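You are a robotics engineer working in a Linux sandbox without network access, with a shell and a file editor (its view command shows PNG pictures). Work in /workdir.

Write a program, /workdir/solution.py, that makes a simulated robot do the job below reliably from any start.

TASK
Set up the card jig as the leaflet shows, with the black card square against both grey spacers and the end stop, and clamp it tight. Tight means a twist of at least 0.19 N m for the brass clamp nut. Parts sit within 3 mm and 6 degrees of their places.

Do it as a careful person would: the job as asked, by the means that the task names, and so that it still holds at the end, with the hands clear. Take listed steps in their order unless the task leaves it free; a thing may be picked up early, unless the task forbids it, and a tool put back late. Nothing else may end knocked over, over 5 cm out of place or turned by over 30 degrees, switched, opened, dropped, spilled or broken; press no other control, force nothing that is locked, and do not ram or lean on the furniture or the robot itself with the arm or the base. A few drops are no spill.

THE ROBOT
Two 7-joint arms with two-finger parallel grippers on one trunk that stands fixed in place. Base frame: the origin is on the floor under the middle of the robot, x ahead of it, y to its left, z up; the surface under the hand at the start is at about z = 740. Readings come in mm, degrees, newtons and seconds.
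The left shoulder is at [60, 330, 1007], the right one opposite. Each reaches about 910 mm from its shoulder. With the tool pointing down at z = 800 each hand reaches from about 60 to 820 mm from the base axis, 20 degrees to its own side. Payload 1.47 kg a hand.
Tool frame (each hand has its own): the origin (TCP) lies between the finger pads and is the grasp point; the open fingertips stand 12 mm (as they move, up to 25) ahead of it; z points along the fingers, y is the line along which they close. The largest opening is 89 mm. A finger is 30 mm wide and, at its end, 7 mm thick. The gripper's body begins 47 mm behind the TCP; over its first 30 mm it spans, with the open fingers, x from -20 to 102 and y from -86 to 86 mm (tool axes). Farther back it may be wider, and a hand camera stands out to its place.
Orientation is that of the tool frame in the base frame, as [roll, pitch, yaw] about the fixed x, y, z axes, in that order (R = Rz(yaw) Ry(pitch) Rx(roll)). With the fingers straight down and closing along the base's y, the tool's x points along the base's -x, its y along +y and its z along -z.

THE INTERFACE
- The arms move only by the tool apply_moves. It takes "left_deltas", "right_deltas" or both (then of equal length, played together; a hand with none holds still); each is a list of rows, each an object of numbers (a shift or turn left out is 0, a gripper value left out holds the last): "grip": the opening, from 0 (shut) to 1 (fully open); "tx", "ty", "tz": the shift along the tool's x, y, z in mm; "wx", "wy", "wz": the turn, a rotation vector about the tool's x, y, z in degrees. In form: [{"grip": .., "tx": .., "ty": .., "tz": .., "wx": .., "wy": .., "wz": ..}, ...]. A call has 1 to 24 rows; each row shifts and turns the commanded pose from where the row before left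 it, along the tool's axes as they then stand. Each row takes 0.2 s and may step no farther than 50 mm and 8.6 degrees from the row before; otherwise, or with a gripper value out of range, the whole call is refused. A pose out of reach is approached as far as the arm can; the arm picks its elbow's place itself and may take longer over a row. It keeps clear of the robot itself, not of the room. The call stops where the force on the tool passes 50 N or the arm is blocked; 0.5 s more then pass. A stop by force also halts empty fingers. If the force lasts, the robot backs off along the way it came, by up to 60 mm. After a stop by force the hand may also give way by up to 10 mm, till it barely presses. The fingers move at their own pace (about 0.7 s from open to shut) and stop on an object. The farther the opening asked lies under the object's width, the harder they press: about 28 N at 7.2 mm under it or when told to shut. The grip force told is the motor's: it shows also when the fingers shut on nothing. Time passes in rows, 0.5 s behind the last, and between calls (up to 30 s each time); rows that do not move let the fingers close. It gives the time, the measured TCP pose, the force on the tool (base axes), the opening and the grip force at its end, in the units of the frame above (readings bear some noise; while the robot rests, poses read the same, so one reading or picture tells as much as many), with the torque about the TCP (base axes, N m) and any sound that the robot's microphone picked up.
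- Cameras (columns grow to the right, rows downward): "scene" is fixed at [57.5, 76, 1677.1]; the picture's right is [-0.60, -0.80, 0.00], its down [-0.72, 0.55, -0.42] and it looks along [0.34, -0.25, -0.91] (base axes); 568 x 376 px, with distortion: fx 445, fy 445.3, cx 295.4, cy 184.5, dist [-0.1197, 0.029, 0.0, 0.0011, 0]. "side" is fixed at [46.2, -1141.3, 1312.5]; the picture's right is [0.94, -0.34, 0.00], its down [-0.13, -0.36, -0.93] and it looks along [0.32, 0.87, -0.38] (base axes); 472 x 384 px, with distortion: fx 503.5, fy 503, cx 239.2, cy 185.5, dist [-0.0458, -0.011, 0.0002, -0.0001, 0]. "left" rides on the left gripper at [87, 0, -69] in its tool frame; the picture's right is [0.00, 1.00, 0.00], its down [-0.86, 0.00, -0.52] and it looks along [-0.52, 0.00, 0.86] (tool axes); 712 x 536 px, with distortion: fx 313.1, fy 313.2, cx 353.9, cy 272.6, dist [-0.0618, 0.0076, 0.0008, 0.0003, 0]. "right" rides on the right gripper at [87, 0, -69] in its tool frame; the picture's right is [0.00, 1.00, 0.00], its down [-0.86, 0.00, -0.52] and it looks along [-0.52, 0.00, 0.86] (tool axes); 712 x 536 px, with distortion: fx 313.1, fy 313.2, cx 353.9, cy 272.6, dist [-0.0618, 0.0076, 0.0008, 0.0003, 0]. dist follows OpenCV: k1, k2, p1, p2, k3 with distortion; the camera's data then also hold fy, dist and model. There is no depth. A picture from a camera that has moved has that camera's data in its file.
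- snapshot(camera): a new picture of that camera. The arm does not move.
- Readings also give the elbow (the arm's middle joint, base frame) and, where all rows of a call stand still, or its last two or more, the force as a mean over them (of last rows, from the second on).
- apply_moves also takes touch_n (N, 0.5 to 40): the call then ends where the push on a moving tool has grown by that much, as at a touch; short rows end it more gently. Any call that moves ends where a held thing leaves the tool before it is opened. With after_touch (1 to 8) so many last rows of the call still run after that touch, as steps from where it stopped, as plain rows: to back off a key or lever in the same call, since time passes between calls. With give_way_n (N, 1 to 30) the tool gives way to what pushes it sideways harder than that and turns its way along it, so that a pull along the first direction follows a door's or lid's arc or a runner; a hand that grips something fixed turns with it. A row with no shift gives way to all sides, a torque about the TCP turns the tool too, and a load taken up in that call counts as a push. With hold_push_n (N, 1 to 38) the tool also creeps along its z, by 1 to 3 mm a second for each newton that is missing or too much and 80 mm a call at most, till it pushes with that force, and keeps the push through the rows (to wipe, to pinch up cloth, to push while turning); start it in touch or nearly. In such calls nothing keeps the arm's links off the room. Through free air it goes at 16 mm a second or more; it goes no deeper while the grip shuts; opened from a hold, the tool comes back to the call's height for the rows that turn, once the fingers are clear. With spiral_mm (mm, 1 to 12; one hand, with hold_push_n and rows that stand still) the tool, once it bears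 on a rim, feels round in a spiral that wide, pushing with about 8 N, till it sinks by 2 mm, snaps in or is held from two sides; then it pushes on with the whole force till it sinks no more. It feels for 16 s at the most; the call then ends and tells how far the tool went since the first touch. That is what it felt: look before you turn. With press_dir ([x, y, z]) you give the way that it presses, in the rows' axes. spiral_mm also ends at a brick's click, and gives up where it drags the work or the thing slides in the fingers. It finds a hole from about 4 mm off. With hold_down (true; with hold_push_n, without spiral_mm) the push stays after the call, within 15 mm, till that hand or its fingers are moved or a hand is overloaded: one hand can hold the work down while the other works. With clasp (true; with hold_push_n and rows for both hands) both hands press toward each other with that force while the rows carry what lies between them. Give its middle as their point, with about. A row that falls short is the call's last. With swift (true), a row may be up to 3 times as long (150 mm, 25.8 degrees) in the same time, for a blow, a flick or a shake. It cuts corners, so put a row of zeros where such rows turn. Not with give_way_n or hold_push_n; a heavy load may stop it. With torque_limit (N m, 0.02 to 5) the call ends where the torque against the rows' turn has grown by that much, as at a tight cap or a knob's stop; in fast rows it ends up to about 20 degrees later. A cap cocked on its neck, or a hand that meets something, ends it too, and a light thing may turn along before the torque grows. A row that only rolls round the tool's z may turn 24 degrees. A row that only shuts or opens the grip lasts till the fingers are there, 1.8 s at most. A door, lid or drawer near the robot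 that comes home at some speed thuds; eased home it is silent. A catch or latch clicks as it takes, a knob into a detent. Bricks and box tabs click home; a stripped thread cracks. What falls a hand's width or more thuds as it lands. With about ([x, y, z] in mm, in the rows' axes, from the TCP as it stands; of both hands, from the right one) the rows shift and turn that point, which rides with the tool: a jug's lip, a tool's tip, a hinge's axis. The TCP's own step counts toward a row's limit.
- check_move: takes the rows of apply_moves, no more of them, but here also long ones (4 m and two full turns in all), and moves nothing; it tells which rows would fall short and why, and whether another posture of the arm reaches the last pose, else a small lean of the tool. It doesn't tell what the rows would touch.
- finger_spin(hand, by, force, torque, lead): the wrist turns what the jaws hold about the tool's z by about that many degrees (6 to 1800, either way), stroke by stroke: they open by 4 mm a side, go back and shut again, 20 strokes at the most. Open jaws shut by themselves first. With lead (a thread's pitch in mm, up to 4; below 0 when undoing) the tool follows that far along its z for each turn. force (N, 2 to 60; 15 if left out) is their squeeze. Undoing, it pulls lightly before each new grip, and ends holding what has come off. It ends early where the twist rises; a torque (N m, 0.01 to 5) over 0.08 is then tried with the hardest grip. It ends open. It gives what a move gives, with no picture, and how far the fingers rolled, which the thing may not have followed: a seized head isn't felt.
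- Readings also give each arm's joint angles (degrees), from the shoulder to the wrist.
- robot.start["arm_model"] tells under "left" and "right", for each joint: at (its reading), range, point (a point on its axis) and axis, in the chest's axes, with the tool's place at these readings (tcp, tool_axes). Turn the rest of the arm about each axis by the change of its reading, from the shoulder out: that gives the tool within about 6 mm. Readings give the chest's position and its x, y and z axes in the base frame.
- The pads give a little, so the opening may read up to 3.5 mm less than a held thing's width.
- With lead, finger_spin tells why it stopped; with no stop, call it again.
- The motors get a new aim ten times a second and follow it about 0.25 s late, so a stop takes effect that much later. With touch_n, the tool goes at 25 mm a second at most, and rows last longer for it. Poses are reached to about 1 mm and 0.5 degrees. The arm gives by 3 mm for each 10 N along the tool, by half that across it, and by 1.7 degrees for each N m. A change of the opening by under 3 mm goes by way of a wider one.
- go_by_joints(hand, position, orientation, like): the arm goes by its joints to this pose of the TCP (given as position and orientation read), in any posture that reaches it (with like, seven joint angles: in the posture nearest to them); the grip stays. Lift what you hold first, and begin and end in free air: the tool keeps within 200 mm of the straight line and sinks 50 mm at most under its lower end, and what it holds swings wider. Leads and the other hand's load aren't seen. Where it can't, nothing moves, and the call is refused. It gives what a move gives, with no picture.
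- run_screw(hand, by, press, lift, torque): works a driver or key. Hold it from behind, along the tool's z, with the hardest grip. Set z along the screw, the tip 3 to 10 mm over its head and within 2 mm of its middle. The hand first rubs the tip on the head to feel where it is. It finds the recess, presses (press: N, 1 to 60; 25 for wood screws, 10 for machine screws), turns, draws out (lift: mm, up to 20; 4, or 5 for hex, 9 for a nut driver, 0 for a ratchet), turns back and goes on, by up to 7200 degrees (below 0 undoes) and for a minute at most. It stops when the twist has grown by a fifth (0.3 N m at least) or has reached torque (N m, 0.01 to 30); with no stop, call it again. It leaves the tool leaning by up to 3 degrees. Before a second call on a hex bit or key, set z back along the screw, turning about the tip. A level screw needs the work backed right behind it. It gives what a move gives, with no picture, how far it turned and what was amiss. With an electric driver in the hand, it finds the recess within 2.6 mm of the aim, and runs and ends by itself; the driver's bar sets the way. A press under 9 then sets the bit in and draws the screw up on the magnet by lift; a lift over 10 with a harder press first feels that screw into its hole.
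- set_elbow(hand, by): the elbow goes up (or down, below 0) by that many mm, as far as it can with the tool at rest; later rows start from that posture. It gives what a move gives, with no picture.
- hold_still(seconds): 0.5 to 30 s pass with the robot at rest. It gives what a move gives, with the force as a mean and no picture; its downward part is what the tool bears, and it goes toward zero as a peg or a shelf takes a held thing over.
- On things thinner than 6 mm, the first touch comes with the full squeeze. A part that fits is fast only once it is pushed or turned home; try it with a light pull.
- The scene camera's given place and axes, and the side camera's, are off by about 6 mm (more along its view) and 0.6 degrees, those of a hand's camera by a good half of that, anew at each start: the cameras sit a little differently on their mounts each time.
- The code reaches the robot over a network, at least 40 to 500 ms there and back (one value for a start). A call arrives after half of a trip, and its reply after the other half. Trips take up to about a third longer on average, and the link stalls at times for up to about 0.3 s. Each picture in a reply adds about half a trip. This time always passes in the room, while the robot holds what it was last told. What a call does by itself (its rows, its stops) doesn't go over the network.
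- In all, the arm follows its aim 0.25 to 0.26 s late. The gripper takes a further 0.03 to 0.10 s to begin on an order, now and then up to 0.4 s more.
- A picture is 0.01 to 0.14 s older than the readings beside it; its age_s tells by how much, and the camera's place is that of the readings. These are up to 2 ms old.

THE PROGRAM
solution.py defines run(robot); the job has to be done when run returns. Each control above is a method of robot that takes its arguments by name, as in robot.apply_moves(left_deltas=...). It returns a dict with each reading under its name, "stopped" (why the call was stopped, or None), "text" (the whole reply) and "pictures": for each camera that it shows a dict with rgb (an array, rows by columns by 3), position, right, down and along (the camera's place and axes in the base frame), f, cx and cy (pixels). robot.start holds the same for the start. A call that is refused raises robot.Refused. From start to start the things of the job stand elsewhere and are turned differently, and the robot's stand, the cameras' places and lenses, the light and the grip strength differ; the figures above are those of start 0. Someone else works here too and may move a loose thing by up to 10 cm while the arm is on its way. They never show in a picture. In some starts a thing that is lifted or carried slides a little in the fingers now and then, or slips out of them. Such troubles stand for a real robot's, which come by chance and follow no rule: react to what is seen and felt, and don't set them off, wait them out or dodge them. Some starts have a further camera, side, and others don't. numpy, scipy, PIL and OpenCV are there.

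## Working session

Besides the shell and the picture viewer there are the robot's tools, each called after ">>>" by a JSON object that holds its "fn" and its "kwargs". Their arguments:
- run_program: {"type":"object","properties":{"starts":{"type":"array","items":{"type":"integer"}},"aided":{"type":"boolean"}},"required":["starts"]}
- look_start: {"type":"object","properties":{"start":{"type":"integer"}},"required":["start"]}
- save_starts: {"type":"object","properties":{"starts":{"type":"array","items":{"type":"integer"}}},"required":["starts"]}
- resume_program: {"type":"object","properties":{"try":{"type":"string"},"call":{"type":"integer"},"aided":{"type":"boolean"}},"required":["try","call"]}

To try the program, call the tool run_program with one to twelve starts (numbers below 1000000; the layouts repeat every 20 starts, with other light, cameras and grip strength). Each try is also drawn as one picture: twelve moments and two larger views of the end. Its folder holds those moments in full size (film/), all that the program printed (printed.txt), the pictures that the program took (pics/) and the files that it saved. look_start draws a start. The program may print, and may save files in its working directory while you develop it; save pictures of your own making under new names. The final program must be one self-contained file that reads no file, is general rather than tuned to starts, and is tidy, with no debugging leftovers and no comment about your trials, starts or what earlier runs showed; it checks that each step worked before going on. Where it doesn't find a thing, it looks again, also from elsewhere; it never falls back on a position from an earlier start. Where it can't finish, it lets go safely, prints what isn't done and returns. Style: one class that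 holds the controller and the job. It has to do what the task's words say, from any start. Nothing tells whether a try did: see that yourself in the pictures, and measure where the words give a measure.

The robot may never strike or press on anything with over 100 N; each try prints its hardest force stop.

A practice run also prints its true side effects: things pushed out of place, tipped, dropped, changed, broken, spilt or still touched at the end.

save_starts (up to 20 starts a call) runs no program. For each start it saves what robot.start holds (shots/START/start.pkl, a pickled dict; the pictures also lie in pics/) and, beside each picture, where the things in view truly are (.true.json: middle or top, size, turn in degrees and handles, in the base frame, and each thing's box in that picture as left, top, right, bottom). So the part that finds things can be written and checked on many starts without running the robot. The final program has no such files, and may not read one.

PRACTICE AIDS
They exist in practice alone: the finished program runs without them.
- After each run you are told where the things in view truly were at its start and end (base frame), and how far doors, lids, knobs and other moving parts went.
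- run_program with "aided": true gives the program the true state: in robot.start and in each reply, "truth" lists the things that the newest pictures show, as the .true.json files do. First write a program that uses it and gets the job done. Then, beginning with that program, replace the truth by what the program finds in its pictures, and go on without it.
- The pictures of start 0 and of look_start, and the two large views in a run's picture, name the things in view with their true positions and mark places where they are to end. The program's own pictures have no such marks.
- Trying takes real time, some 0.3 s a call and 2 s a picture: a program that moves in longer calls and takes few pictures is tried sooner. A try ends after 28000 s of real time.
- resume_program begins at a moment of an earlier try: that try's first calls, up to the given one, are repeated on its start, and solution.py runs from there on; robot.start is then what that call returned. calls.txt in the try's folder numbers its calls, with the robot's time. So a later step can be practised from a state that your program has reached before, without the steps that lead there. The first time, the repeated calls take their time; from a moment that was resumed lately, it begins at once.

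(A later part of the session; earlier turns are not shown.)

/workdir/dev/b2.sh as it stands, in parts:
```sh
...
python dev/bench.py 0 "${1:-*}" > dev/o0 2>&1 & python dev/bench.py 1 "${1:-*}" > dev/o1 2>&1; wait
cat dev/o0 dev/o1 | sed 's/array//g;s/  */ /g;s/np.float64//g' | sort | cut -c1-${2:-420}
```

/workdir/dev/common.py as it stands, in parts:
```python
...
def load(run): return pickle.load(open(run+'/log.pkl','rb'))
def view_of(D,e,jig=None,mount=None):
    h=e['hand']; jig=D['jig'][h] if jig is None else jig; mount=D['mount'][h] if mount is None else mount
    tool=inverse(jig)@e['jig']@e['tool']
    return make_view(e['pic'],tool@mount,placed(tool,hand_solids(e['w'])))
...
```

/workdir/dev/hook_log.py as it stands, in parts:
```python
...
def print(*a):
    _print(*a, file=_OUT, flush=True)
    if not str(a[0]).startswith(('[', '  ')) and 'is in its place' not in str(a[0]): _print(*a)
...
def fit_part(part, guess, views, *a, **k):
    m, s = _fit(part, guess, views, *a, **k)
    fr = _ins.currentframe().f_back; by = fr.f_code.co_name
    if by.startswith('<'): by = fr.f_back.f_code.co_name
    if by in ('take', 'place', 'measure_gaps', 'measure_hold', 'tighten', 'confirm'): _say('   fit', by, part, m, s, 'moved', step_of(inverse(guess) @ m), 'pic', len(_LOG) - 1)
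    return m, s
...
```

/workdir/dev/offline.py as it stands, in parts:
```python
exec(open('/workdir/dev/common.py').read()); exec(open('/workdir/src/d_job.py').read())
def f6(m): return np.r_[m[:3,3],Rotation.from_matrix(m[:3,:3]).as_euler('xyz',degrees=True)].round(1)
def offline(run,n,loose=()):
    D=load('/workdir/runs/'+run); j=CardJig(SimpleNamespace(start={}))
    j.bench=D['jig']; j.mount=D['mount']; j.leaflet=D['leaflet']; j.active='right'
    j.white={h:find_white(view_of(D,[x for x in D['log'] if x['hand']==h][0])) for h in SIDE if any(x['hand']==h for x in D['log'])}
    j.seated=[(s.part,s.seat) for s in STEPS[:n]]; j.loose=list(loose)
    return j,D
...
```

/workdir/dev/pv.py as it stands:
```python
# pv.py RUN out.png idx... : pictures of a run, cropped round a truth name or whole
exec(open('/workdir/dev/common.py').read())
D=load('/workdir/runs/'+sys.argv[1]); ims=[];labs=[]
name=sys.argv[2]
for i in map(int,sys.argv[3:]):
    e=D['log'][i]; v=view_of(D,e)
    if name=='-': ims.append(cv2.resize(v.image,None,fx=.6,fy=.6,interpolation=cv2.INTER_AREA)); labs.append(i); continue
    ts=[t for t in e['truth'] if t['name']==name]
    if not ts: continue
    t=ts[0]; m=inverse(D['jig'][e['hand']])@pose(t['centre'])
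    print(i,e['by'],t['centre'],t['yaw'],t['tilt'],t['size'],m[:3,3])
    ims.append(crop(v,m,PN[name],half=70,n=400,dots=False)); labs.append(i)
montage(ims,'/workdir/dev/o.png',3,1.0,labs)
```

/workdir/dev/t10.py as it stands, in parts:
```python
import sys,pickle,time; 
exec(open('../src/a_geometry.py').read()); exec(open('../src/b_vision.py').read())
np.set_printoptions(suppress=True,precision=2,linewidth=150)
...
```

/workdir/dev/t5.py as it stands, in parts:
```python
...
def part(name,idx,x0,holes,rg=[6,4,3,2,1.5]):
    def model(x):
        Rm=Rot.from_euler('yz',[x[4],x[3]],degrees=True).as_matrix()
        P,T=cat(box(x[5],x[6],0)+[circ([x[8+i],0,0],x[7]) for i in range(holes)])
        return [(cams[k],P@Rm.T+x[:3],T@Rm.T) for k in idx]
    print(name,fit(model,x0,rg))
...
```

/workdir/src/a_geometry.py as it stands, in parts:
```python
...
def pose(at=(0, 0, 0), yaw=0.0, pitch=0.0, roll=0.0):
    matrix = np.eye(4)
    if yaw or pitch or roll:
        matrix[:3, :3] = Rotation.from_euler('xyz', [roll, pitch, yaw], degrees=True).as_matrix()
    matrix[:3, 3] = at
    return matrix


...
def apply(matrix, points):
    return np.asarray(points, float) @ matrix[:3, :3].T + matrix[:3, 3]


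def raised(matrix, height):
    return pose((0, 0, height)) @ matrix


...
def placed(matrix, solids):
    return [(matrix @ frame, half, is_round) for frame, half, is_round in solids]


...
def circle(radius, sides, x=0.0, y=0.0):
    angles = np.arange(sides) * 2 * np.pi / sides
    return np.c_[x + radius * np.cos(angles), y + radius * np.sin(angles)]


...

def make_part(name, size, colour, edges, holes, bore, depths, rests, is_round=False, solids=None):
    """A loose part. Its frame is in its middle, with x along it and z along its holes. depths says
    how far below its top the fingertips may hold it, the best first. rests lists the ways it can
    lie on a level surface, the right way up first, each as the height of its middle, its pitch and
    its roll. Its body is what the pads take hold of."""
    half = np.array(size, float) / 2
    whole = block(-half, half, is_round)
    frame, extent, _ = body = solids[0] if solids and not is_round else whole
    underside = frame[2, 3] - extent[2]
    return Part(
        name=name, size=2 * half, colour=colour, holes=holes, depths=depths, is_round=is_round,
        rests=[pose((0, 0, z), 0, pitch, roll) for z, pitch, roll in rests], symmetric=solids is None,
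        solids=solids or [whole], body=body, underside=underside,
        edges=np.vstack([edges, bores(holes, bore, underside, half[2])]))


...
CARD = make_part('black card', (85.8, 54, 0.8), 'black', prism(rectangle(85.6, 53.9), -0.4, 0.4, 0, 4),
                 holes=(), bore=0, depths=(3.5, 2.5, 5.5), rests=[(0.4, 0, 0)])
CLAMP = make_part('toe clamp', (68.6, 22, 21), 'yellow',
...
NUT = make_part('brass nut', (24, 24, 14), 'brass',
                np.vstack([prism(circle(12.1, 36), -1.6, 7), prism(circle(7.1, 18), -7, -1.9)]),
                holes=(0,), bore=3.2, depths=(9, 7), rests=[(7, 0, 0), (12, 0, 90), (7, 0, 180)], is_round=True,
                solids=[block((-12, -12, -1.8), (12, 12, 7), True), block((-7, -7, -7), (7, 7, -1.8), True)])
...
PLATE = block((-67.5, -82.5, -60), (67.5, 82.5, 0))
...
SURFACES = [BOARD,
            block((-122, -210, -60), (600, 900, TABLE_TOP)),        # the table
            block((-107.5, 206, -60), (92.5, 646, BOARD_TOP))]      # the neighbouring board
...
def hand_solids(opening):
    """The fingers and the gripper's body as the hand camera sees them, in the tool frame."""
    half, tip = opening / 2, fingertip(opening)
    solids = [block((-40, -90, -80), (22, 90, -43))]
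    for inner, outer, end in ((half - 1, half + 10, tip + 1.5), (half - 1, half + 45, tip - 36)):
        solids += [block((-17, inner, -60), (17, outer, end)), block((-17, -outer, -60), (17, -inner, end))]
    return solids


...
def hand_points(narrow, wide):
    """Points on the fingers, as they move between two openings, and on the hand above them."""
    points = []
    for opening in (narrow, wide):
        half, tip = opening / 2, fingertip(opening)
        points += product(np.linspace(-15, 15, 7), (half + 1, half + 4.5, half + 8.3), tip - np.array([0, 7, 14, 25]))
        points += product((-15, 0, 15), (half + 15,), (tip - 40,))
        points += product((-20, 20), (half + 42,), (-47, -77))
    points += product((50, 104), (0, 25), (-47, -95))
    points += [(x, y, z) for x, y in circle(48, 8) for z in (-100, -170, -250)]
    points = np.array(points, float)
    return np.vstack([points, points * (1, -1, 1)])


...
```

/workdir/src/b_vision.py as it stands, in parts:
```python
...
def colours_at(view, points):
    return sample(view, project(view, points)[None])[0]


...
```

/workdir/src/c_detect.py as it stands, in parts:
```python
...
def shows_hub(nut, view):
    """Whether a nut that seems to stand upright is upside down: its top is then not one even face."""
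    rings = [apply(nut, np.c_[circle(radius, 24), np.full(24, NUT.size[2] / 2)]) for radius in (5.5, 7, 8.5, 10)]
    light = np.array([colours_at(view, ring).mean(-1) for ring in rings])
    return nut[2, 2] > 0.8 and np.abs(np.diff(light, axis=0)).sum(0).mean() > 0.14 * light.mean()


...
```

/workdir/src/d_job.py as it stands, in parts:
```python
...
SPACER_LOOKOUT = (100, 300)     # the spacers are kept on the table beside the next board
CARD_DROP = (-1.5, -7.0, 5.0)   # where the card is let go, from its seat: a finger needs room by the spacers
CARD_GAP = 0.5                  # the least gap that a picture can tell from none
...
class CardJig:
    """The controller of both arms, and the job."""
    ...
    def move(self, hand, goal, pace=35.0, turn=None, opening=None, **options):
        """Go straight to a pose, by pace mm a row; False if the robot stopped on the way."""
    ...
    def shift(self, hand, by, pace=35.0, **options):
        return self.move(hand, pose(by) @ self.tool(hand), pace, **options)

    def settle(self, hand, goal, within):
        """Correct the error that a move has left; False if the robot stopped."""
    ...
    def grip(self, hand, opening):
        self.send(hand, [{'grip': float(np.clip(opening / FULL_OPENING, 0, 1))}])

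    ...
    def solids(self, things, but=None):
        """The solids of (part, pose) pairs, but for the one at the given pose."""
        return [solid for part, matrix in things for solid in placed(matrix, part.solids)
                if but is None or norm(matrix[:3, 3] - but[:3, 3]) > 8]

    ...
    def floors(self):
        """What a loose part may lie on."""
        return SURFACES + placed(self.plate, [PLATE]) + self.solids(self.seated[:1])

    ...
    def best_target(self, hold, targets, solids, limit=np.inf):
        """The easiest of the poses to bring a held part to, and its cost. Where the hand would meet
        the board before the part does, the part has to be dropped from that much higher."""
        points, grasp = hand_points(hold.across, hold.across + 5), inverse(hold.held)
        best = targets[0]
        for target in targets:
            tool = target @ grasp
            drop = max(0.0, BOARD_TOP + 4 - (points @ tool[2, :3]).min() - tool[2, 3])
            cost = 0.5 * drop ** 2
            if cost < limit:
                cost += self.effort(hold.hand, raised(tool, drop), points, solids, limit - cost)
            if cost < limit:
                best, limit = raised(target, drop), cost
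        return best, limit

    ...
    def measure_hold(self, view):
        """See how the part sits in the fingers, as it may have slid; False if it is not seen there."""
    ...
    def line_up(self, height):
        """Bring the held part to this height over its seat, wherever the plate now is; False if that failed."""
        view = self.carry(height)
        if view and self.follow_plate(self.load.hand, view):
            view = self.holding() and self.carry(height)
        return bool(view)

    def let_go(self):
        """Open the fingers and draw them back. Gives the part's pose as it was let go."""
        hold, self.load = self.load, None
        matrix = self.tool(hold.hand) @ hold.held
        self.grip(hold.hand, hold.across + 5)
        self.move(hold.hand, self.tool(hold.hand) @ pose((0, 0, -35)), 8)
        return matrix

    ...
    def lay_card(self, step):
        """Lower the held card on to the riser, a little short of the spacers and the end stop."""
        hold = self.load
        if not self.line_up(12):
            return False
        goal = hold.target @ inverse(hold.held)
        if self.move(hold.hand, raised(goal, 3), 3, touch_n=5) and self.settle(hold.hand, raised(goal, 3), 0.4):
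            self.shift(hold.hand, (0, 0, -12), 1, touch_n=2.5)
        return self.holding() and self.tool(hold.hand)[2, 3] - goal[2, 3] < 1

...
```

View /workdir/dev/o.png

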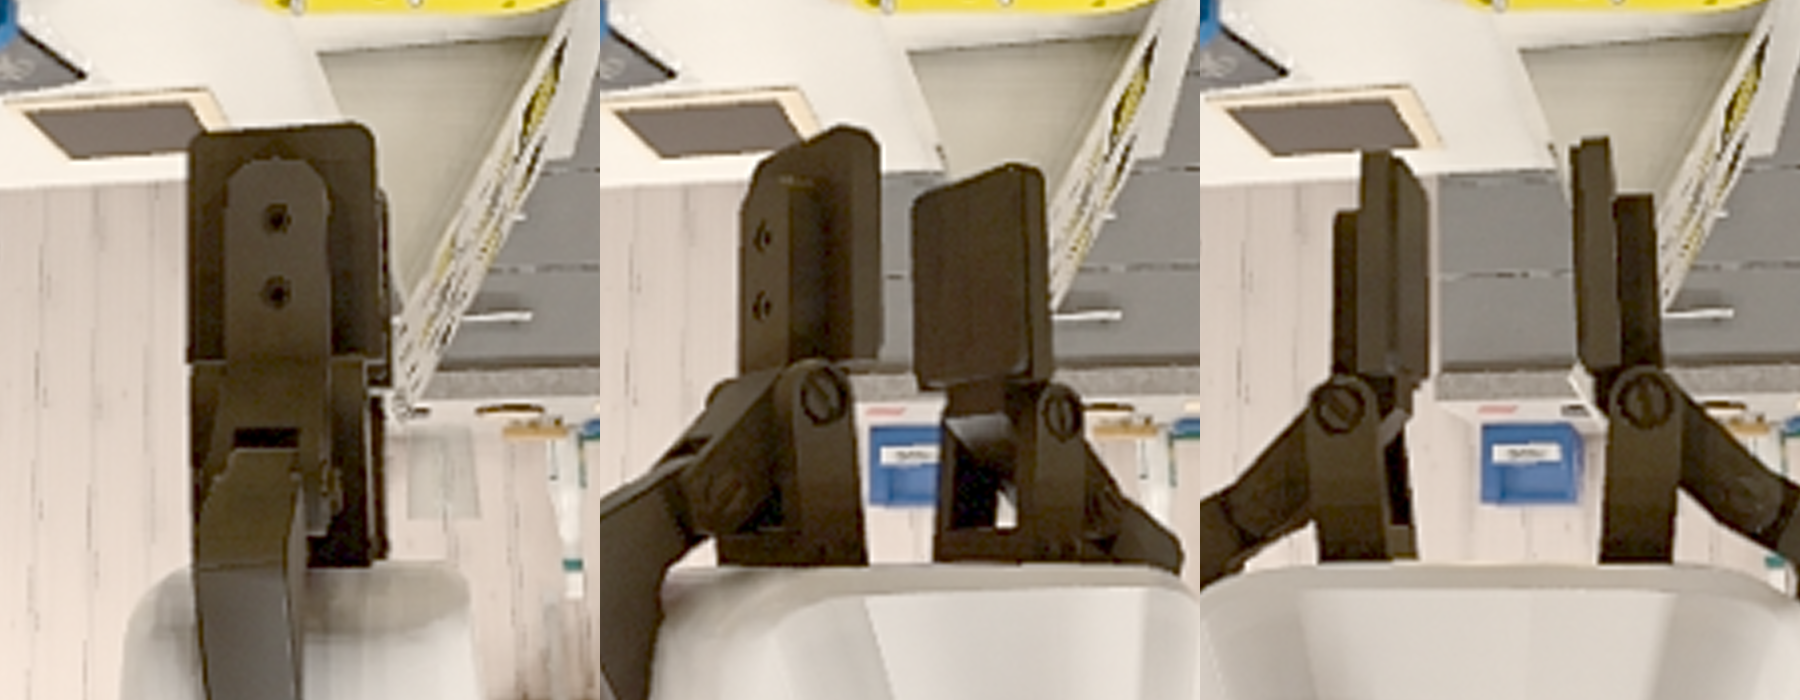

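```bash
cd /workdir && grep -h "< lay_card" runs/02[034]*/log.txt | sed 's/  */ /g' | cut -c1-120 | head -40; grep -h -B3 -A6 "< lay_card" runs/024_start122/log.txt | sed 's/  */ /g' | cut -c1-220; grep -h "part=black card" runs/020*/log.txt | sed 's/  */ /g' | cut -c1-240
```

```text
[428 c166] < lay_card -> False [-2.9 0.8 19.1 0.3 -0.2 -0.1]
[552 c209] < lay_card -> False [-4.3 0.4 20.6 -0.1 0.3 -0.2]
[430 c171] < lay_card -> True [-3.4 0.8 15.7 -0.3 0. 0. ]
[614 c212] < lay_card -> True [-4.8 0.6 15.8 0.2 -0. -0.2]
[424 c155] < lay_card -> False [-3.5 1. 20.9 0. -0.1 -0.1]
[485 c181] < lay_card -> True [-3.6 1. 16. 0.1 -0.3 -0.3]
[456 c179] < lay_card -> True [-4. 1.1 15.9 0.1 0.3 0.4]
[457 c168] < lay_card -> False [-3.1 0.9 20.9 0.1 -0.2 0.3]
[520 c196] < lay_card -> True [-3.7 1. 17.5 0.2 -0.1 -0.3]
[465 c158] < lay_card -> True [-3.4 1. 16. -0. 0.2 0.1]
[523 c179] < lay_card -> True [-4. 1.2 13.9 -0. -0.2 0. ]
[422 c150] < lay_card -> True [-3.2 1.3 16.2 0.2 0.1 0. ]
[426 c163] < lay_card -> False [-2.9 1. 19.9 0.1 -0.1 0.1]
[494 c193] < lay_card -> True [-3.5 1.3 15.9 0.1 0.4 -0.3]
[575 c187] < lay_card -> False [15.1 64.4 51.4 -0.1 -0. -0. ]
[880 c255] < lay_card -> False [-4.8 0. 29.9 0.1 -0.1 0.5]
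[942 c283] < lay_card -> False [-3.1 0.6 20.7 0.3 -0.3 -0. ]
[1145 c348] < lay_card -> True [ -3.9 1.5 15.2 -0.2 -0.1 179.7]
[747 c208] < lay_card -> False [-4. 1. 28.4 -0. 0.2 0.2]
[568 c204] < lay_card -> True [-2.3 0.6 15.9 -0.2 0. -0.1]
[487 c177] < lay_card -> False [-4. 1.9 30.3 -0. -0.1 -0.2]
[576 c188] < lay_card -> False [-4.2 0.1 29.4 0.1 0. 0. ]
[449 c165] < lay_card -> False [-3.3 1.3 51.1 -0.1 -0.1 -0.1]
[562 c192] < lay_card -> False [ -4.1 0.1 29.6 -0. 0.8 179.8]
[621 c218] < lay_card -> True [-2.6 0.7 15.2 0.1 -0.2 -0.3]
[560 c184] < lay_card -> False [22.1 84. 48.7 0.1 -0. -0.5]
[676 c212] < lay_card -> True [-4.3 1. 18.4 0.3 -0.2 0.4]
[574 c193] < lay_card -> False [-3. 0.8 49. 0.2 -0. -0.2]
[633 c202] < lay_card -> False [-3.3 0.6 20.4 -0.1 0.1 0. ]
[692 c224] < lay_card -> False [ 42.3 145. 49.7 -0.1 0.2 0.2]
[791 c255] < lay_card -> False [ 20.5 72.6 46.4 -0.2 0.2 -86.5]
[929 c296] < lay_card -> True [-2.9 1.4 14.2 0. -0.1 0.2]
[660 c219] < lay_card -> False [ 3.4 23.3 47.5 0.3 0. -0.1]
[869 c270] < lay_card -> True [-3.4 0.5 16.8 -0.2 0.1 -0.2]
[606 c194] < lay_card -> False [22.5 83.1 49.8 -0.1 0.3 -0.2]
[734 c228] < lay_card -> True [-3.2 1.9 15.4 -0.2 0.1 0. ]
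[560 c190] < lay_card -> False [ 42. 146.3 49. 0.1 -0.1 0.3]
[622 c214] < lay_card -> False [-3.9 0.7 19.4 -0.3 -0.1 -0.2]
[701 c249] < lay_card -> True [-4. 1.1 16.1 0.2 0. 0.1]
[501 c196] < lay_card -> True [-2.6 1.8 16.3 0.1 0. -0.1]
[496 c175] < take -> True held [ 0.5 0. 18.6 -180. 0.1 -180. ] w 54.00
[497 c176] DROPPED black card [ 43.2 143.3 49.2 0.2 -0. -3.1]
[499 c177] !! travel failed left [ -3. 1. 48. -180. -0.1 -180. ] at [ 43.7 143.1 67.7 179.8 -0.1 176.9] (-31.00, 12.50, 64.70, 135.70, -17.80, 40.50, -136.20) stretch 416.86 wrist 50.82
[499 c177] < lay_card -> False [ 43.2 143.2 49.1 0.2 -0. -3.1]
[499 c177] > give_up_hold
The black card slipped out of the fingers.
[502 c179] < let_go -> [ 43.2 143.2 49.1 0.2 -0. -3.1]
[502 c179] < give_up_hold -> None
[505 c182] < scan -> ([ 40.8 142.9 0.5 -0.1 -0.1 -1.7]) pic 39 ((k card, [ 40.8 142.9 0.5]), ( clamp, [ 117.2 -135.6 -15.5]), (ss nut, [ -92. -161.8 -5.4]))
[516 c185] < scan -> ([ 40.9 142.8 0.6 0. -0.1 -1.6]) pic 40 ((k card, [ 40.9 142.8 0.6]), ( clamp, [ 117.2 -135.6 -15.5]), (ss nut, [ -92. -161.8 -5.4]))
--
[541 c195] < measure_hold -> True [ 0.5 0. 18.6 -179.9 0.1 -179.9] pic 42
[541 c195] plate ([ 0. -0.3 -0.1 0. 0. 0. ], 0.96)
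 call 198 apply_moves ['_send2', 'move', 'shift'] {'stopped': 'stopped in row 6 (left hand): the force on the tool changed by as much'} F [0.1, 0.0, 0.0] w 53.9
[546 c198] < lay_card -> True [-2.4 0.8 15.9 0.2 -0.3 -0. ]
[548 c200] < let_go -> [-2.4 0.8 15.9 0.2 -0.3 -0. ]
[548 c201] plate ([-0.1 -0.2 0.1 0. 0. 0. ], 0.98)
[548 c201] fit place black card [-2.8 1.7 12.4 0.2 -0.3 0.2] 0.96 moved [-0.3 0.9 0. -0. 0.1 0.2] pic 43
[548 c201] < is_seated step black card [-2.8 1.7 12.4 0.2 -0.3 0.2] -> True
The black card is in its place.
 call 204 go_by_joints right [-18.3, -38.4, -0.1, 137.0, 0.0, 81.3, -139.7] -> [12.0, -3.1, 28.9, 116.5, 1.7, 66.2, -141.4]
[393 c147] < plan [ 40.5 145.4 0.3 -0. -0. -0. ] seating -> {part=black card hand=right room=7 held=[ -0. 0. 18.8 180. 0. 180. ] across=54.00 cost=0.00 pinch=False target=[-3.5 1. 17.4 0. 0. 0. ]}
[452 c176] < plan [ 34.6 117.3 -3.3 18.6 0. 0. ] moving -> {part=black card hand=right room=7 held=[ -8.6 0. 10.1 180. 0. 90. ] across=85.80 cost=28.03 pinch=False target=[ 40.5 145. 3. 0. 0. 180. ]}
[529 c196] < plan [ 41.1 145.4 0.4 -0. 0. -0.4] seating -> {part=black card hand=right room=7 held=[ -0. 0. 18.8 180. 0. 180. ] across=54.00 cost=0.00 pinch=False target=[-3.5 1. 17.4 0. 0. 0. ]}
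[346 c139] < plan [ 40.7 145.3 0.7 -0. -0. 0. ] seating -> {part=black card hand=right room=7 held=[ -0. 0. 18.8 180. 0. 180. ] across=54.00 cost=0.00 pinch=False target=[-3.5 1. 17.4 0. 0. 0. ]}
[389 c153] < plan [ 40.9 134.3 0.6 -0. -0. -0.5] seating -> {part=black card hand=left room=7 held=[ -0. 0. 18.8 180. 0. 180. ] across=54.00 cost=1.00 pinch=False target=[-3.5 1. 17.4 0. 0. 0. ]}
[580 c193] < plan [ 41.8 143.5 0.2 -0. 0. -3.1] seating -> {part=black card hand=left room=7 held=[ -0. 0. 18.8 180. 0. 180. ] across=54.00 cost=0.00 pinch=False target=[-3.5 1. 17.4 0. 0. 0. ]}
[393 c145] < plan [ 40.9 145.3 0.6 0. -0. 0. ] seating -> {part=black card hand=left room=7 held=[ -0. 0. 18.8 180. 0. 180. ] across=54.00 cost=0.00 pinch=False target=[-3.5 1. 17.4 0. 0. 0. ]}
[454 c168] < plan [ 41. 145.8 0.7 -0. -0. -0.3] seating -> {part=black card hand=left room=7 held=[ -0. 0. 18.8 180. 0. 180. ] across=54.00 cost=0.00 pinch=False target=[-3.5 1. 17.4 0. 0. 0. ]}
[423 c164] < plan [ 39.8 146.5 0.4 -0. -0. -1.9] seating -> {part=black card hand=left room=7 held=[ -0. 0. 18.8 180. 0. 180. ] across=54.00 cost=0.00 pinch=False target=[-3.5 1. 17.4 0. 0. 0. ]}
[428 c157] < plan [ 41.7 145.7 0.5 -0. -0. -0.3] seating -> {part=black card hand=left room=7 held=[ -0. 0. 18.8 180. 0. 180. ] across=54.00 cost=0.00 pinch=False target=[-3.5 1. 17.4 0. 0. 0. ]}
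[486 c181] < plan [ 40.3 142.8 0.6 -0. -0. 0.3] seating -> {part=black card hand=left room=7 held=[ -0. 0. 18.8 180. 0. 180. ] across=54.00 cost=0.00 pinch=False target=[-3.5 1. 17.4 0. 0. 0. ]}
[430 c146] < plan [ 40.8 145.2 0.3 -0. 0. -0. ] seating -> {part=black card hand=left room=7 held=[ -0. 0. 18.8 180. 0. 180. ] across=54.00 cost=0.00 pinch=False target=[-3.5 1. 17.4 0. 0. 0. ]}
[477 c164] < plan [ 40.8 145.4 0.3 -0. -0. -0. ] seating -> {part=black card hand=left room=7 held=[ -0. 0. 18.8 180. 0. 180. ] across=54.00 cost=1.00 pinch=False target=[-3.5 1. 17.4 0. 0. 0. ]}
[384 c138] < plan [ 40.7 145.3 0.5 -0. -0. -0.1] seating -> {part=black card hand=right room=7 held=[ -0. 0. 18.8 180. 0. 180. ] across=54.00 cost=0.00 pinch=False target=[-3.5 1. 17.4 0. 0. 0. ]}
[391 c147] < plan [ 40.5 145.6 0.4 -0. -0. -0. ] seating -> {part=black card hand=right room=7 held=[ -0. 0. 18.8 180. 0. 180. ] across=54.00 cost=0.00 pinch=False target=[-3.5 1. 17.4 0. 0. 0. ]}
[456 c176] < plan [ 39.4 142.8 0.5 -0. -0. 0.2] seating -> {part=black card hand=right room=7 held=[ -0. 0. 18.8 180. 0. 180. ] across=54.00 cost=0.00 pinch=False target=[-3.5 1. 17.4 0. 0. 0. ]}
```

```bash
cd /workdir && for r in 020_start80 020_start82 020_start84 020_start98 ; do echo == $r; grep -h -B4 -A8 "< lay_card -> False" runs/$r/log.txt | grep -v "< scan" | sed 's/  */ /g' | cut -c1-200; done; grep -c "lay_card -> False" runs/02[0]*/log.txt runs/01[6-9]*/log.txt | grep -v ":0"
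```

```text
== 020_start80
[421 c159] fit measure_hold black card [-2.3 2.1 29.7 0.3 -0.2 -0.1] 0.96 moved [ 0.1 -0.1 0.1 0.2 -0.3 -0.2] pic 36
[421 c159] < measure_hold -> True [ 0.1 -0.1 18.9 -179.8 0.2 -179.8] pic 36
[421 c159] plate ([-0. -0.1 0. 0. 0. -0. ], 0.98)
 call 166 apply_moves ['move', 'shift', 'lay_card'] {'stopped': 'stopped in row 2 (right hand): the force on the tool changed by as muc'} F [-0.1, 1.0, 0.0] w 54.1
[428 c166] < lay_card -> False [-2.9 0.8 19.1 0.3 -0.2 -0.1]
[428 c166] > give_up_hold
 call 168 apply_moves ['move', 'travel', '_travel2'] {'stopped': 'stopped in row 7 (right hand): the held thing left the tool; the comma'} F [0.0, 0.2, 1.2] w 0.0
[432 c168] !! travel failed right [ 40.6 145.1 33.9 -179.8 -0.2 -179.8] at [ 39.8 144.7 68.1 -179.3 -0.4 -179.6] (-6.90, 29.40, 50.00, 114.40, -29.60, 50.50, -121.10) stretch 444.04 wrist 38.72
[435 c170] < let_go -> [ 39.5 144.4 49.2 -0.5 0.2 0.3]
[435 c170] < give_up_hold -> None
[452 c176] < inspect black card [ 39.5 144.4 -11.6] -> ([ 34.6 117.3 -3.3 18.6 0. 0. ], (view, view))
--
[550 c208] fit measure_hold black card [-5.8 1.8 31.3 -0. -0.6 0.2] 0.95 moved [-0.3 -0.4 0.2 -0.2 -0.7 0. ] pic 44
[550 c208] < measure_hold -> True [ 0.2 -0.4 18.9 179.8 0.6 180. ] pic 44
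[550 c208] plate ([ 0. 0.1 0.3 0. 0. -0. ], 0.94)
 call 209 apply_moves ['move', 'lay_card', 'g'] {'stopped': 'stopped in row 4 (right hand): the held thing left the tool; the comma'} F [0.2, -0.5, 0.0] w 0.0
[552 c209] < lay_card -> False [-4.3 0.4 20.6 -0.1 0.3 -0.2]
[552 c209] > give_up_hold
The black card slipped out of the fingers.
[555 c211] < let_go -> [-4.3 0.4 20.6 -0.1 0.3 -0.2]
[555 c211] < give_up_hold -> None
[578 c217] < inspect black card [-4.3 0.4 12.4] -> ([-4.8 -4.3 12.5 -0. -0. -1.1], (view, view))
[578 c217] < is_seated step black card [-4.8 -4.3 12.5 -0. -0. -1.1] -> False
== 020_start82
== 020_start84
== 020_start98
runs/020_start80/log.txt:2
runs/020_start83/log.txt:1
runs/020_start85/log.txt:1
runs/020_start99/log.txt:1
runs/019_start61/log.txt:1
runs/019_start68/log.txt:1
runs/019_start70/log.txt:1
runs/019_start77/log.txt:2
```

```bash
cd /workdir && python dev/pv.py 024_start138 'brass clamp nut' 59 60 61 62 63 65; grep -n "c28[0-9]\]\|c29[0-9]\]\|c30[0-9]\]" runs/024_start138/log.txt | sed 's/  */ /g' | cut -c1-200
```

```text
59 ['look_at', 'inspect', 'g', 'search'] [571.0, -244.0, 761.0] 37.0 141 [24.0, 23.0, 14.0] [ 48.45 -93.56   1.65]
60 ['look_at', 'inspect', 'g', 'search'] [571.0, -244.0, 761.0] 37.0 141 [24.0, 23.0, 14.0] [ 48.45 -93.56   1.65]
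61 ['take', 'g', 'place', 'run'] [571.0, -244.0, 761.0] 37.0 141 [24.0, 23.0, 14.0] [ 48.45 -93.56   1.65]
62 ['carry', 'line_up', 'push_on_pins', 'g'] [522.0, -193.0, 815.0] 110.0 179 [24.0, 23.0, 14.0] [ -0.48 -42.5   55.65]
63 ['place', 'run', 'run', '<module>'] [520.0, -193.0, 788.0] 109.0 180 [24.0, 23.0, 14.0] [ -2.48 -42.5   28.65]
65 ['look_at', 'inspect', 'g', 'search'] [520.0, -193.0, 788.0] 109.0 180 [24.0, 23.0, 14.0] [ -2.48 -42.5   28.65]
224:[759 c282] < scan -> () pic 59 ()
225:[768 c285] < scan -> ([ 47.8 -89.9 -2. 37.3 -8.6 16. ]) pic 60 ((ss nut, [ 47.8 -89.9 -2. ]))
226:[768 c285] < inspect brass nut [ 40.7 -109.7 -5. 0.7 0.6 -49.9] -> ([ 47.5 -89.9 -0.7 38.7 -8.7 16. ], (view, view))
227:[768 c285] < is_seated step brass nut [ 47.5 -89.9 -0.7 38.7 -8.7 16. ] -> False
228:[768 c285] < plan [ 47.5 -89.9 -0.7 38.7 -8.7 16. ] seating -> {part=brass nut hand=right room=7 held=[ -6.7 0. 26.8 -164. 0. 90. ] across=24.00 cost=20.57 pinch=False target=[ -2.5 -42.5 28. 0. 0
229:[783 c287] fit take brass nut [ 48.1 -89.7 -0.8 38.8 -8.4 16.1] 0.64 moved [ 0.4 0. -0.1 0. 0.1 0.1] pic 61
230:[789 c290] < take -> True held [ -6.9 0. 26.6 -164.2 -0. 90.1] w 22.70
231:[795 c293] fit measure_hold brass nut [ -2.8 -42.1 52.3 -1.2 -0. 90. ] 0.57 moved [-0.1 0.9 0.3 -1. -0. 0. ] pic 62
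232:[795 c293] fit measure_hold brass nut [ -1. -42.1 52.6 -11.9 -0. 90. ] 0.49 moved [-0. -1.1 0.3 0.3 -0. 0. ] pic 62
233:[795 c293] fit measure_hold brass nut [ -1. -41.9 52. 9.9 0. 90. ] 0.32 moved [ 0.2 -0.9 0.1 -1.9 0. -0. ] pic 62
234:[795 c293] fit measure_hold brass nut [ -0.3 -41.9 48.3 0.4 0. 90. ] 0.25 moved [ 0.1 -0.6 0.1 0.6 0. -0. ] pic 62
235:[795 c293] fit measure_hold brass nut [ 0.9 -42.2 53.1 -1.4 -0. 90. ] 0.44 moved [-0.2 1. -0.1 -1.2 -0. 0. ] pic 62
236:[795 c293] fit measure_hold brass nut [ -6.3 -42.2 51.1 -1.8 -0. 90. ] 0.21 moved [-0.1 0.5 0.1 -1.6 -0. 0. ] pic 62
237:[795 c293] fit measure_hold brass nut [ -3.1 -42.5 47.5 -14. -0. 90. ] 0.34 moved [-0.5 2.3 -0.3 -1.8 -0. -0. ] pic 62
238:[795 c293] fit measure_hold brass nut [ 0. -42.3 48.2 9.8 0. 90. ] 0.53 moved [-0.3 -0.9 0.2 -2. -0. -0. ] pic 62
239:[795 c293] fit measure_hold brass nut [ -0.1 -42.3 52.4 -10.5 -0. 90. ] 0.48 moved [-0.3 2.1 -0.4 1.7 -0. -0. ] pic 62
240:[795 c293] fit measure_hold brass nut [ 3.1 -41.8 53.6 11.8 0.1 90. ] 0.33 moved [ 0.2 -1.1 0.6 -0. 0. 0. ] pic 62
241:[795 c293] fit measure_hold brass nut [ -7.8 -42.4 51. -15.9 -0. 90. ] 0.31 moved [-0.3 1.9 0.5 -3.7 -0. 0. ] pic 62
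242:[795 c293] fit measure_hold brass nut [ -4.6 -42.2 51. 10. -0. 90. ] 0.36 moved [-0.2 -1.2 0.3 -1.8 -0. 0. ] pic 62
243:[795 c293] fit measure_hold brass nut [ 0.8 -41.7 44.7 -1.4 0. 90. ] 0.18 moved [ 0.4 -0.5 0.3 -1.2 0. -0. ] pic 62
244:[795 c293] fit measure_hold brass nut [ 1.4 -42.2 49.9 -1. -0. 90. ] 0.49 moved [-0.1 1.6 0.6 -0.8 -0. 0. ] pic 62
245:[795 c293] fit measure_hold brass nut [ -6.1 -42.1 47.8 -7.8 0. 90. ] 0.35 moved [-0. 1.4 0.7 -7.6 0. -0. ] pic 62
246:[795 c293] fit measure_hold brass nut [ -0.3 -42.1 44.8 -11.5 -0. 90. ] 0.34 moved [-0. 0.4 0.5 0.7 -0. -0. ] pic 62
247:[795 c293] fit measure_hold brass nut [ -0.5 -41.8 43.6 13.7 0. 90. ] 0.20 moved [ 0.2 0.5 -0.9 2. 0. 0. ] pic 62
248:[795 c293] fit measure_hold brass nut [ 3.8 -42.2 49.1 -8.5 -0. 90. ] 0.45 moved [-0.2 -0.8 -0.4 3.7 0. 0. ] pic 62
249:[795 c293] fit measure_hold brass nut [ 3.5 -42.1 49.2 10.4 0. 90. ] 0.33 moved [-0. -0.6 -0.1 -1.4 0. 0. ] pic 62
250:[795 c293] fit measure_hold brass nut [ -4.8 -41.9 47.6 -11.4 -0. 90. ] 0.41 moved [ 0.1 -0.1 0.5 0.8 -0. -0. ] pic 62
251:[795 c293] fit measure_hold brass nut [ -5.1 -42. 46.6 12.4 0. 90. ] 0.12 moved [ 0. 0.2 -0.6 0.6 -0. -0. ] pic 62
252:[795 c293] fit measure_hold brass nut [ 5.2 -42.1 46.3 4.2 0. 90. ] 0.61 moved [-0.1 -1.2 0.8 4.5 0. 0. ] pic 62
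253:[795 c293] fit measure_hold brass nut [ -3. -41.9 43.2 1.3 0. 90. ] 0.30 moved [ 0.2 -0.6 -0.1 1.5 0. -0. ] pic 62
254:[795 c293] fit measure_hold brass nut [ 3.7 -42. 45.2 -13.1 -0. 90. ] 0.26 moved [-0. 0.4 -0.2 -0.9 0. -0. ] pic 62
255:[795 c293] fit measure_hold brass nut [ 4.7 -42.2 45.8 9. 0. 90. ] 0.67 moved [-0.2 -0.6 0.4 -2.8 -0. 0. ] pic 62
256:[795 c293] fit measure_hold brass nut [ -4.5 -42.2 42.8 -13.2 -0. 90. ] 0.16 moved [-0.1 0.9 -0.3 -1. 0. -0. ] pic 62
257:[795 c293] fit measure_hold brass nut [ -5.3 -42.2 42.8 8.7 0. 90. ] 0.35 moved [-0.2 1.5 -0.8 -3.1 -0. -0. ] pic 62
258:[795 c293] < measure_hold -> True [ -6.2 -0.1 26.1 -165.2 -0. 90.1] pic 62
259:[795 c293] plate ([0.5 0.2 0.3 0. 0. 0.1], 1.00)
261:[803 c298] < push_on_pins -> True [ -2.5 -42.9 36.8 -0.2 -0.4 89.9]
262:[806 c300] < let_go -> [ -2.5 -42.9 36.8 -0.2 -0.4 89.9]
263:[806 c301] plate ([ 0.2 0.2 0. 0. 0. -0. ], 1.00)
264:[806 c301] fit place brass nut [ -2.8 -42.2 37. -0.3 -0.4 89.9] 0.28 moved [ 0.7 0.3 0.2 -0.1 -0. -0. ] pic 63
265:[810 c304] < scan -> () pic 64 ()
266:[819 c307] < scan -> () pic 65 ()
267:[819 c307] < inspect brass nut [ -2.8 -42.2 37. -0.3 -0.4 89.9] -> None
```

View /workdir/dev/o.png

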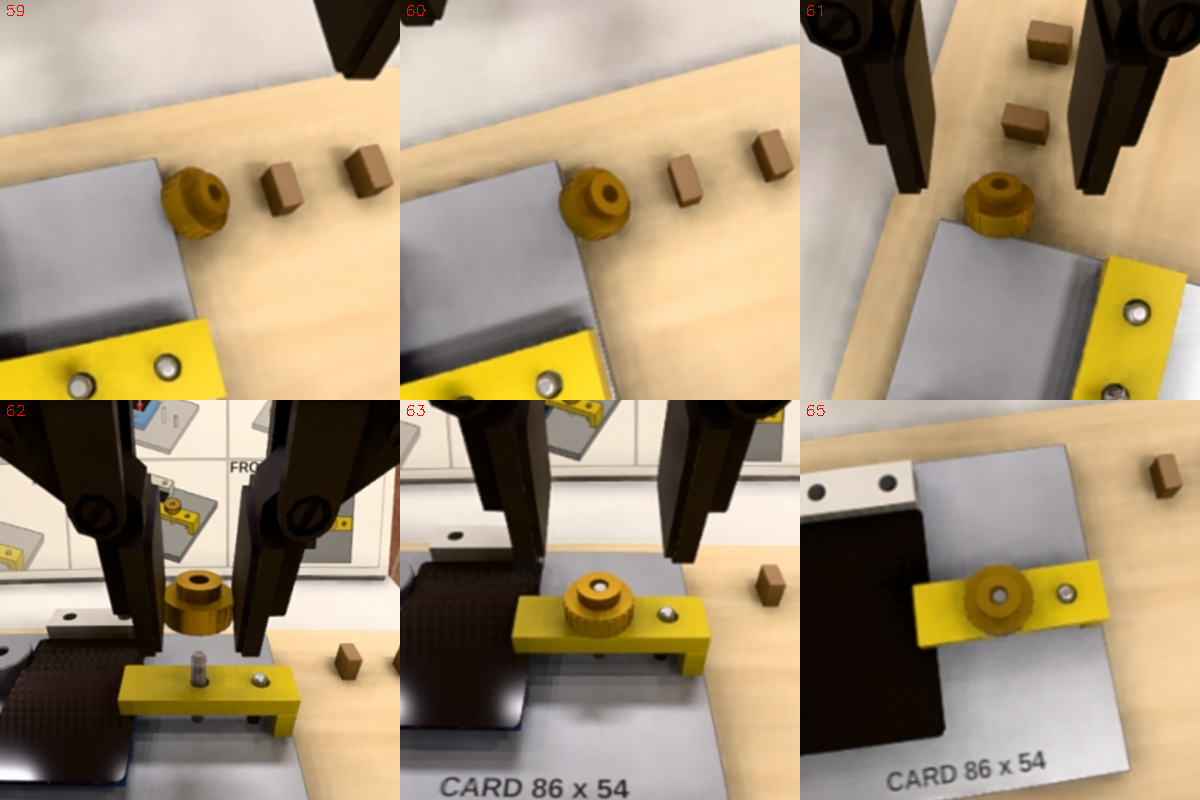

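```bash
cd /workdir && cp -r src /tmp/src_024 && python - <<'E'
import re
def sub(f,a,b,n=1):
    s=open(f).read(); assert s.count(a)==n,(f,a,s.count(a)); open(f,'w').write(s.replace(a,b))
A='src/a_geometry.py'; C='src/c_detect.py'; D='src/d_job.py'
sub(A,'''        points += product((-15, 0, 15), (half + 15,), (tip - 40,))
''','''        points += product(np.linspace(-8, 8, 5), (half + 13.5,), tip - np.array([9, 17, 25]))   # the rib on its back
        points += product((-15, 0, 15), (half + 15,), (tip - 40,))
''')
sub(A,'''(half - 1, half + 10, tip + 1.5)''','''(half - 1, half + 11, tip + 1.5)''')
sub(A,'''def make_part(name, size, colour, edges, holes, bore, depths, rests, is_round=False, solids=None):
    """A loose part. Its frame is in its middle, with x along it and z along its holes. depths says
    how far below its top the fingertips may hold it, the best first. rests lists the ways it can
    lie on a level surface, the right way up first, each as the height of its middle, its pitch and
    its roll. Its body is what the pads take hold of."""''','''def make_part(name, size, colour, edges, holes, bore, depths, rests, is_round=False, solids=None, play=5.0):
    """A loose part. Its frame is in its middle, with x along it and z along its holes. depths says
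    how far below its top the fingertips may hold it, the best first. rests lists the ways it can
    lie on a level surface, the right way up first, each as the height of its middle, its pitch and
    its roll. Its body is what the pads take hold of; they open by play to let it go."""''')
sub(A,"holes=holes, depths=depths, is_round=is_round,\n","holes=holes, depths=depths, is_round=is_round, play=play,\n")
sub(A,"rests=[(0.4, 0, 0)])","rests=[(0.4, 0, 0)], play=3.4)")
sub(D,"CARD_DROP = (-1.5, -7.0, 5.0)   # where the card is let go, from its seat: a finger needs room by the spacers",
      "CARD_DROP = (-1.5, -4.0, 8.0)   # the card is let go within this of its seat: the fingers just clear spacers and stud")
sub(D,"hand_points(hold.across, hold.across + 5), inverse(hold.held)","hand_points(hold.across, hold.across + hold.part.play), inverse(hold.held)")
sub(D,"self.grip(hold.hand, hold.across + 5)","self.grip(hold.hand, hold.across + hold.part.play)")
sub(D,"""        if not self.line_up(12):
            return False
        goal = hold.target @ inverse(hold.held)
        if self.move(hold.hand, raised(goal, 3), 3, touch_n=5) and self.settle(hold.hand, raised(goal, 3), 0.4):
            self.shift(hold.hand, (0, 0, -12), 1, touch_n=2.5)
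""","""        if not self.line_up(10):
            return False
        goal = hold.target @ inverse(hold.held)
        if self.settle(hold.hand, raised(goal, 10), 0.5) and self.move(hold.hand, raised(goal, 2), 2, touch_n=4):
            self.settle(hold.hand, raised(goal, 2), 0.5)
            self.shift(hold.hand, (0, 0, -13), 1, touch_n=2.5)
""")
sub(D,"return SURFACES + placed(self.plate, [PLATE]) + self.solids(self.seated[:1])",
      "blocks = [(part, matrix) for part, matrix in self.seated if part not in (CARD, NUT)]\n        return SURFACES + placed(self.plate, [PLATE]) + self.solids(blocks)")
# hub
sub(C,'''    return nut[2, 2] > 0.8 and np.abs(np.diff(light, axis=0)).sum(0).mean() > 0.14 * light.mean()''',
      '''    sight = view.camera[:3, 3] - nut[:3, 3]
    facing = nut[2, 2] > 0.5 and nut[:3, 2] @ sight > 0.5 * norm(sight)
    return facing and np.abs(np.diff(light, axis=0)).sum(0).mean() > 0.14 * light.mean()''')
E
cat > dev/t49.py <<'E'
# hub statistic on in-hand and leaning nuts
exec(open('/workdir/dev/offline.py').read())
import glob
def stat(nut,view):
    rings = [apply(nut, np.c_[circle(radius, 24), np.full(24, NUT.size[2] / 2)]) for radius in (5.5, 7, 8.5, 10)]
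    light = np.array([colours_at(view, ring).mean(-1) for ring in rings])
    return np.abs(np.diff(light, axis=0)).sum(0).mean()/light.mean()
for r in sorted(glob.glob('/workdir/runs/02[034]_*'))+sorted(glob.glob('/workdir/runs/019_*')):
    D=load(r); j=CardJig(SimpleNamespace(start={})); out=[]
    for i,e in enumerate(D['log']):
        if e['load'] and e['load'][0]=='brass nut' and e['by'][0]=='carry':
            v=view_of(D,e); t=[t for t in e['truth'] if t['name']=='brass clamp nut']
            j.load=SimpleNamespace(part=NUT,hand=e['hand'],held=e['load'][1]); j.tool=lambda h:e['tool']
            ok=j.measure_hold(v); m=e['tool']@j.load.held
            if m[2,2]<0.5: continue
            s0=fit_part(NUT,m,[v],(3,.7,1.5,.3,2.5,.3),axes=e['tool'])[1]; s1=fit_part(NUT,m@pose(roll=180),[v],(3,.7,3,.3,2.5,.3),axes=e['tool'])[1]
            out.append((i,t[0]['tilt'] if t else None,ok,round(stat(m,v),2),round(s0,2),round(s1,2)))
    print(r[-12:],out,flush=True)
E
timeout 560 python dev/t49.py 2>&1 | sed 's/np.float64//g'
```

```text
/020_start80 []
/020_start81 [(48, 0, True, np.float32(0.17), np.float32(1.0), np.float32(0.3))]
/020_start82 [(60, 0, True, np.float32(0.16), np.float32(1.0), np.float32(0.24))]
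/020_start83 [(50, 0, True, np.float32(0.15), np.float32(1.0), np.float32(0.33))]
/020_start84 []
/020_start85 [(56, 0, True, np.float32(0.07), np.float32(1.0), np.float32(0.32))]
/020_start90 [(50, 1, True, np.float32(0.16), np.float32(0.97), np.float32(0.28))]
/020_start97 []
/020_start98 [(46, 0, True, np.float32(0.14), np.float32(1.0), np.float32(0.3))]
/020_start99 [(51, 1, True, np.float32(0.17), np.float32(1.0), np.float32(0.3))]
023_start104 []
023_start106 [(64, 1, True, np.float32(0.07), np.float32(0.98), np.float32(0.29))]
023_start107 [(66, 1, True, np.float32(0.18), np.float32(1.0), np.float32(0.32))]
023_start108 [(84, 1, True, np.float32(0.17), np.float32(1.0), np.float32(0.32))]
023_start109 []
023_start111 [(66, 0, True, np.float32(0.07), np.float32(0.98), np.float32(0.31))]
023_start112 [(89, 11, True, np.float32(0.13), np.float32(1.0), np.float32(0.25)), (95, 10, True, np.float32(0.17), np.float32(1.0), np.float32(0.3))]
023_start113 [(85, 10, True, np.float32(0.11), np.float32(1.0), np.float32(0.42)), (92, 1, True, np.float32(0.07), np.float32(0.97), np.float32(0.28)), (96, 1, True, np.float32(0.06), np.float32(0.95), np.float32(0.25)), (100, 1, True, np.float32(0.07), np.float32(0.98), np.float32(0.28)), (104, 1, True, np.float32(0.07), np.float32(1.0), np.float32(0.26)), (108, 1, True, np.float32(0.07), np.float32(0.99), np.float32(0.29)), (112, 1, True, np.float32(0.07), np.float32(0.97), np.float32(0.25)), (116, 0, True, np.float32(0.08), np.float32(1.0), np.float32(0.27)), (120, 1, True, np.float32(0.06), np.float32(0.97), np.float32(0.26))]
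023_start114 [(101, 0, True, np.float32(0.11), np.float32(1.0), np.float32(0.32))]
023_start115 [(95, 0, True, np.float32(0.12), np.float32(1.0), np.float32(0.32))]
023_start116 [(85, 0, True, np.float32(0.19), np.float32(1.0), np.float32(0.23))]
023_start117 [(72, 0, True, np.float32(0.1), np.float32(0.98), np.float32(0.11)), (76, 1, True, np.float32(0.12), np.float32(0.98), np.float32(0.33))]
024_start121 [(73, 0, True, np.float32(0.17), np.float32(0.96), np.float32(0.27))]
024_start122 []
024_start123 [(86, 1, True, np.float32(0.12), np.float32(1.0), np.float32(0.22))]
024_start125 [(83, 1, True, np.float32(0.12), np.float32(0.98), np.float32(0.23))]
024_start128 [(71, 12, True, np.float32(0.16), np.float32(0.97), np.float32(0.23)), (75, 1, True, np.float32(0.11), np.float32(1.0), np.float32(0.33))]
024_start130 [(103, 10, True, np.float32(0.13), np.float32(0.93), np.float32(0.25)), (107, 0, True, np.float32(0.14), np.float32(0.96), np.float32(0.32))]
024_start132 [(69, 0, True, np.float32(0.15), np.float32(1.0), np.float32(0.23))]
024_start133 [(95, 14, True, np.float32(0.12), np.float32(0.98), np.float32(0.41)), (99, 1, True, np.float32(0.13), np.float32(1.0), np.float32(0.27))]
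024_start138 [(62, 179, True, np.float32(0.83), np.float32(0.57), np.float32(0.35))]
024_start139 [(73, 1, True, np.float32(0.16), np.float32(0.98), np.float32(0.29))]
/019_start60 []
/019_start61 []
/019_start62 []
/019_start63 []
/019_start64 []
/019_start65 []
/019_start67 []
/019_start68 [(74, 0, True, np.float32(0.15), np.float32(0.99), np.float32(0.29))]
/019_start70 [(87, 17, True, np.float32(0.07), np.float32(1.0), np.float32(0.24))]
/019_start77 []
/019_start78 []
/019_start79 []
```

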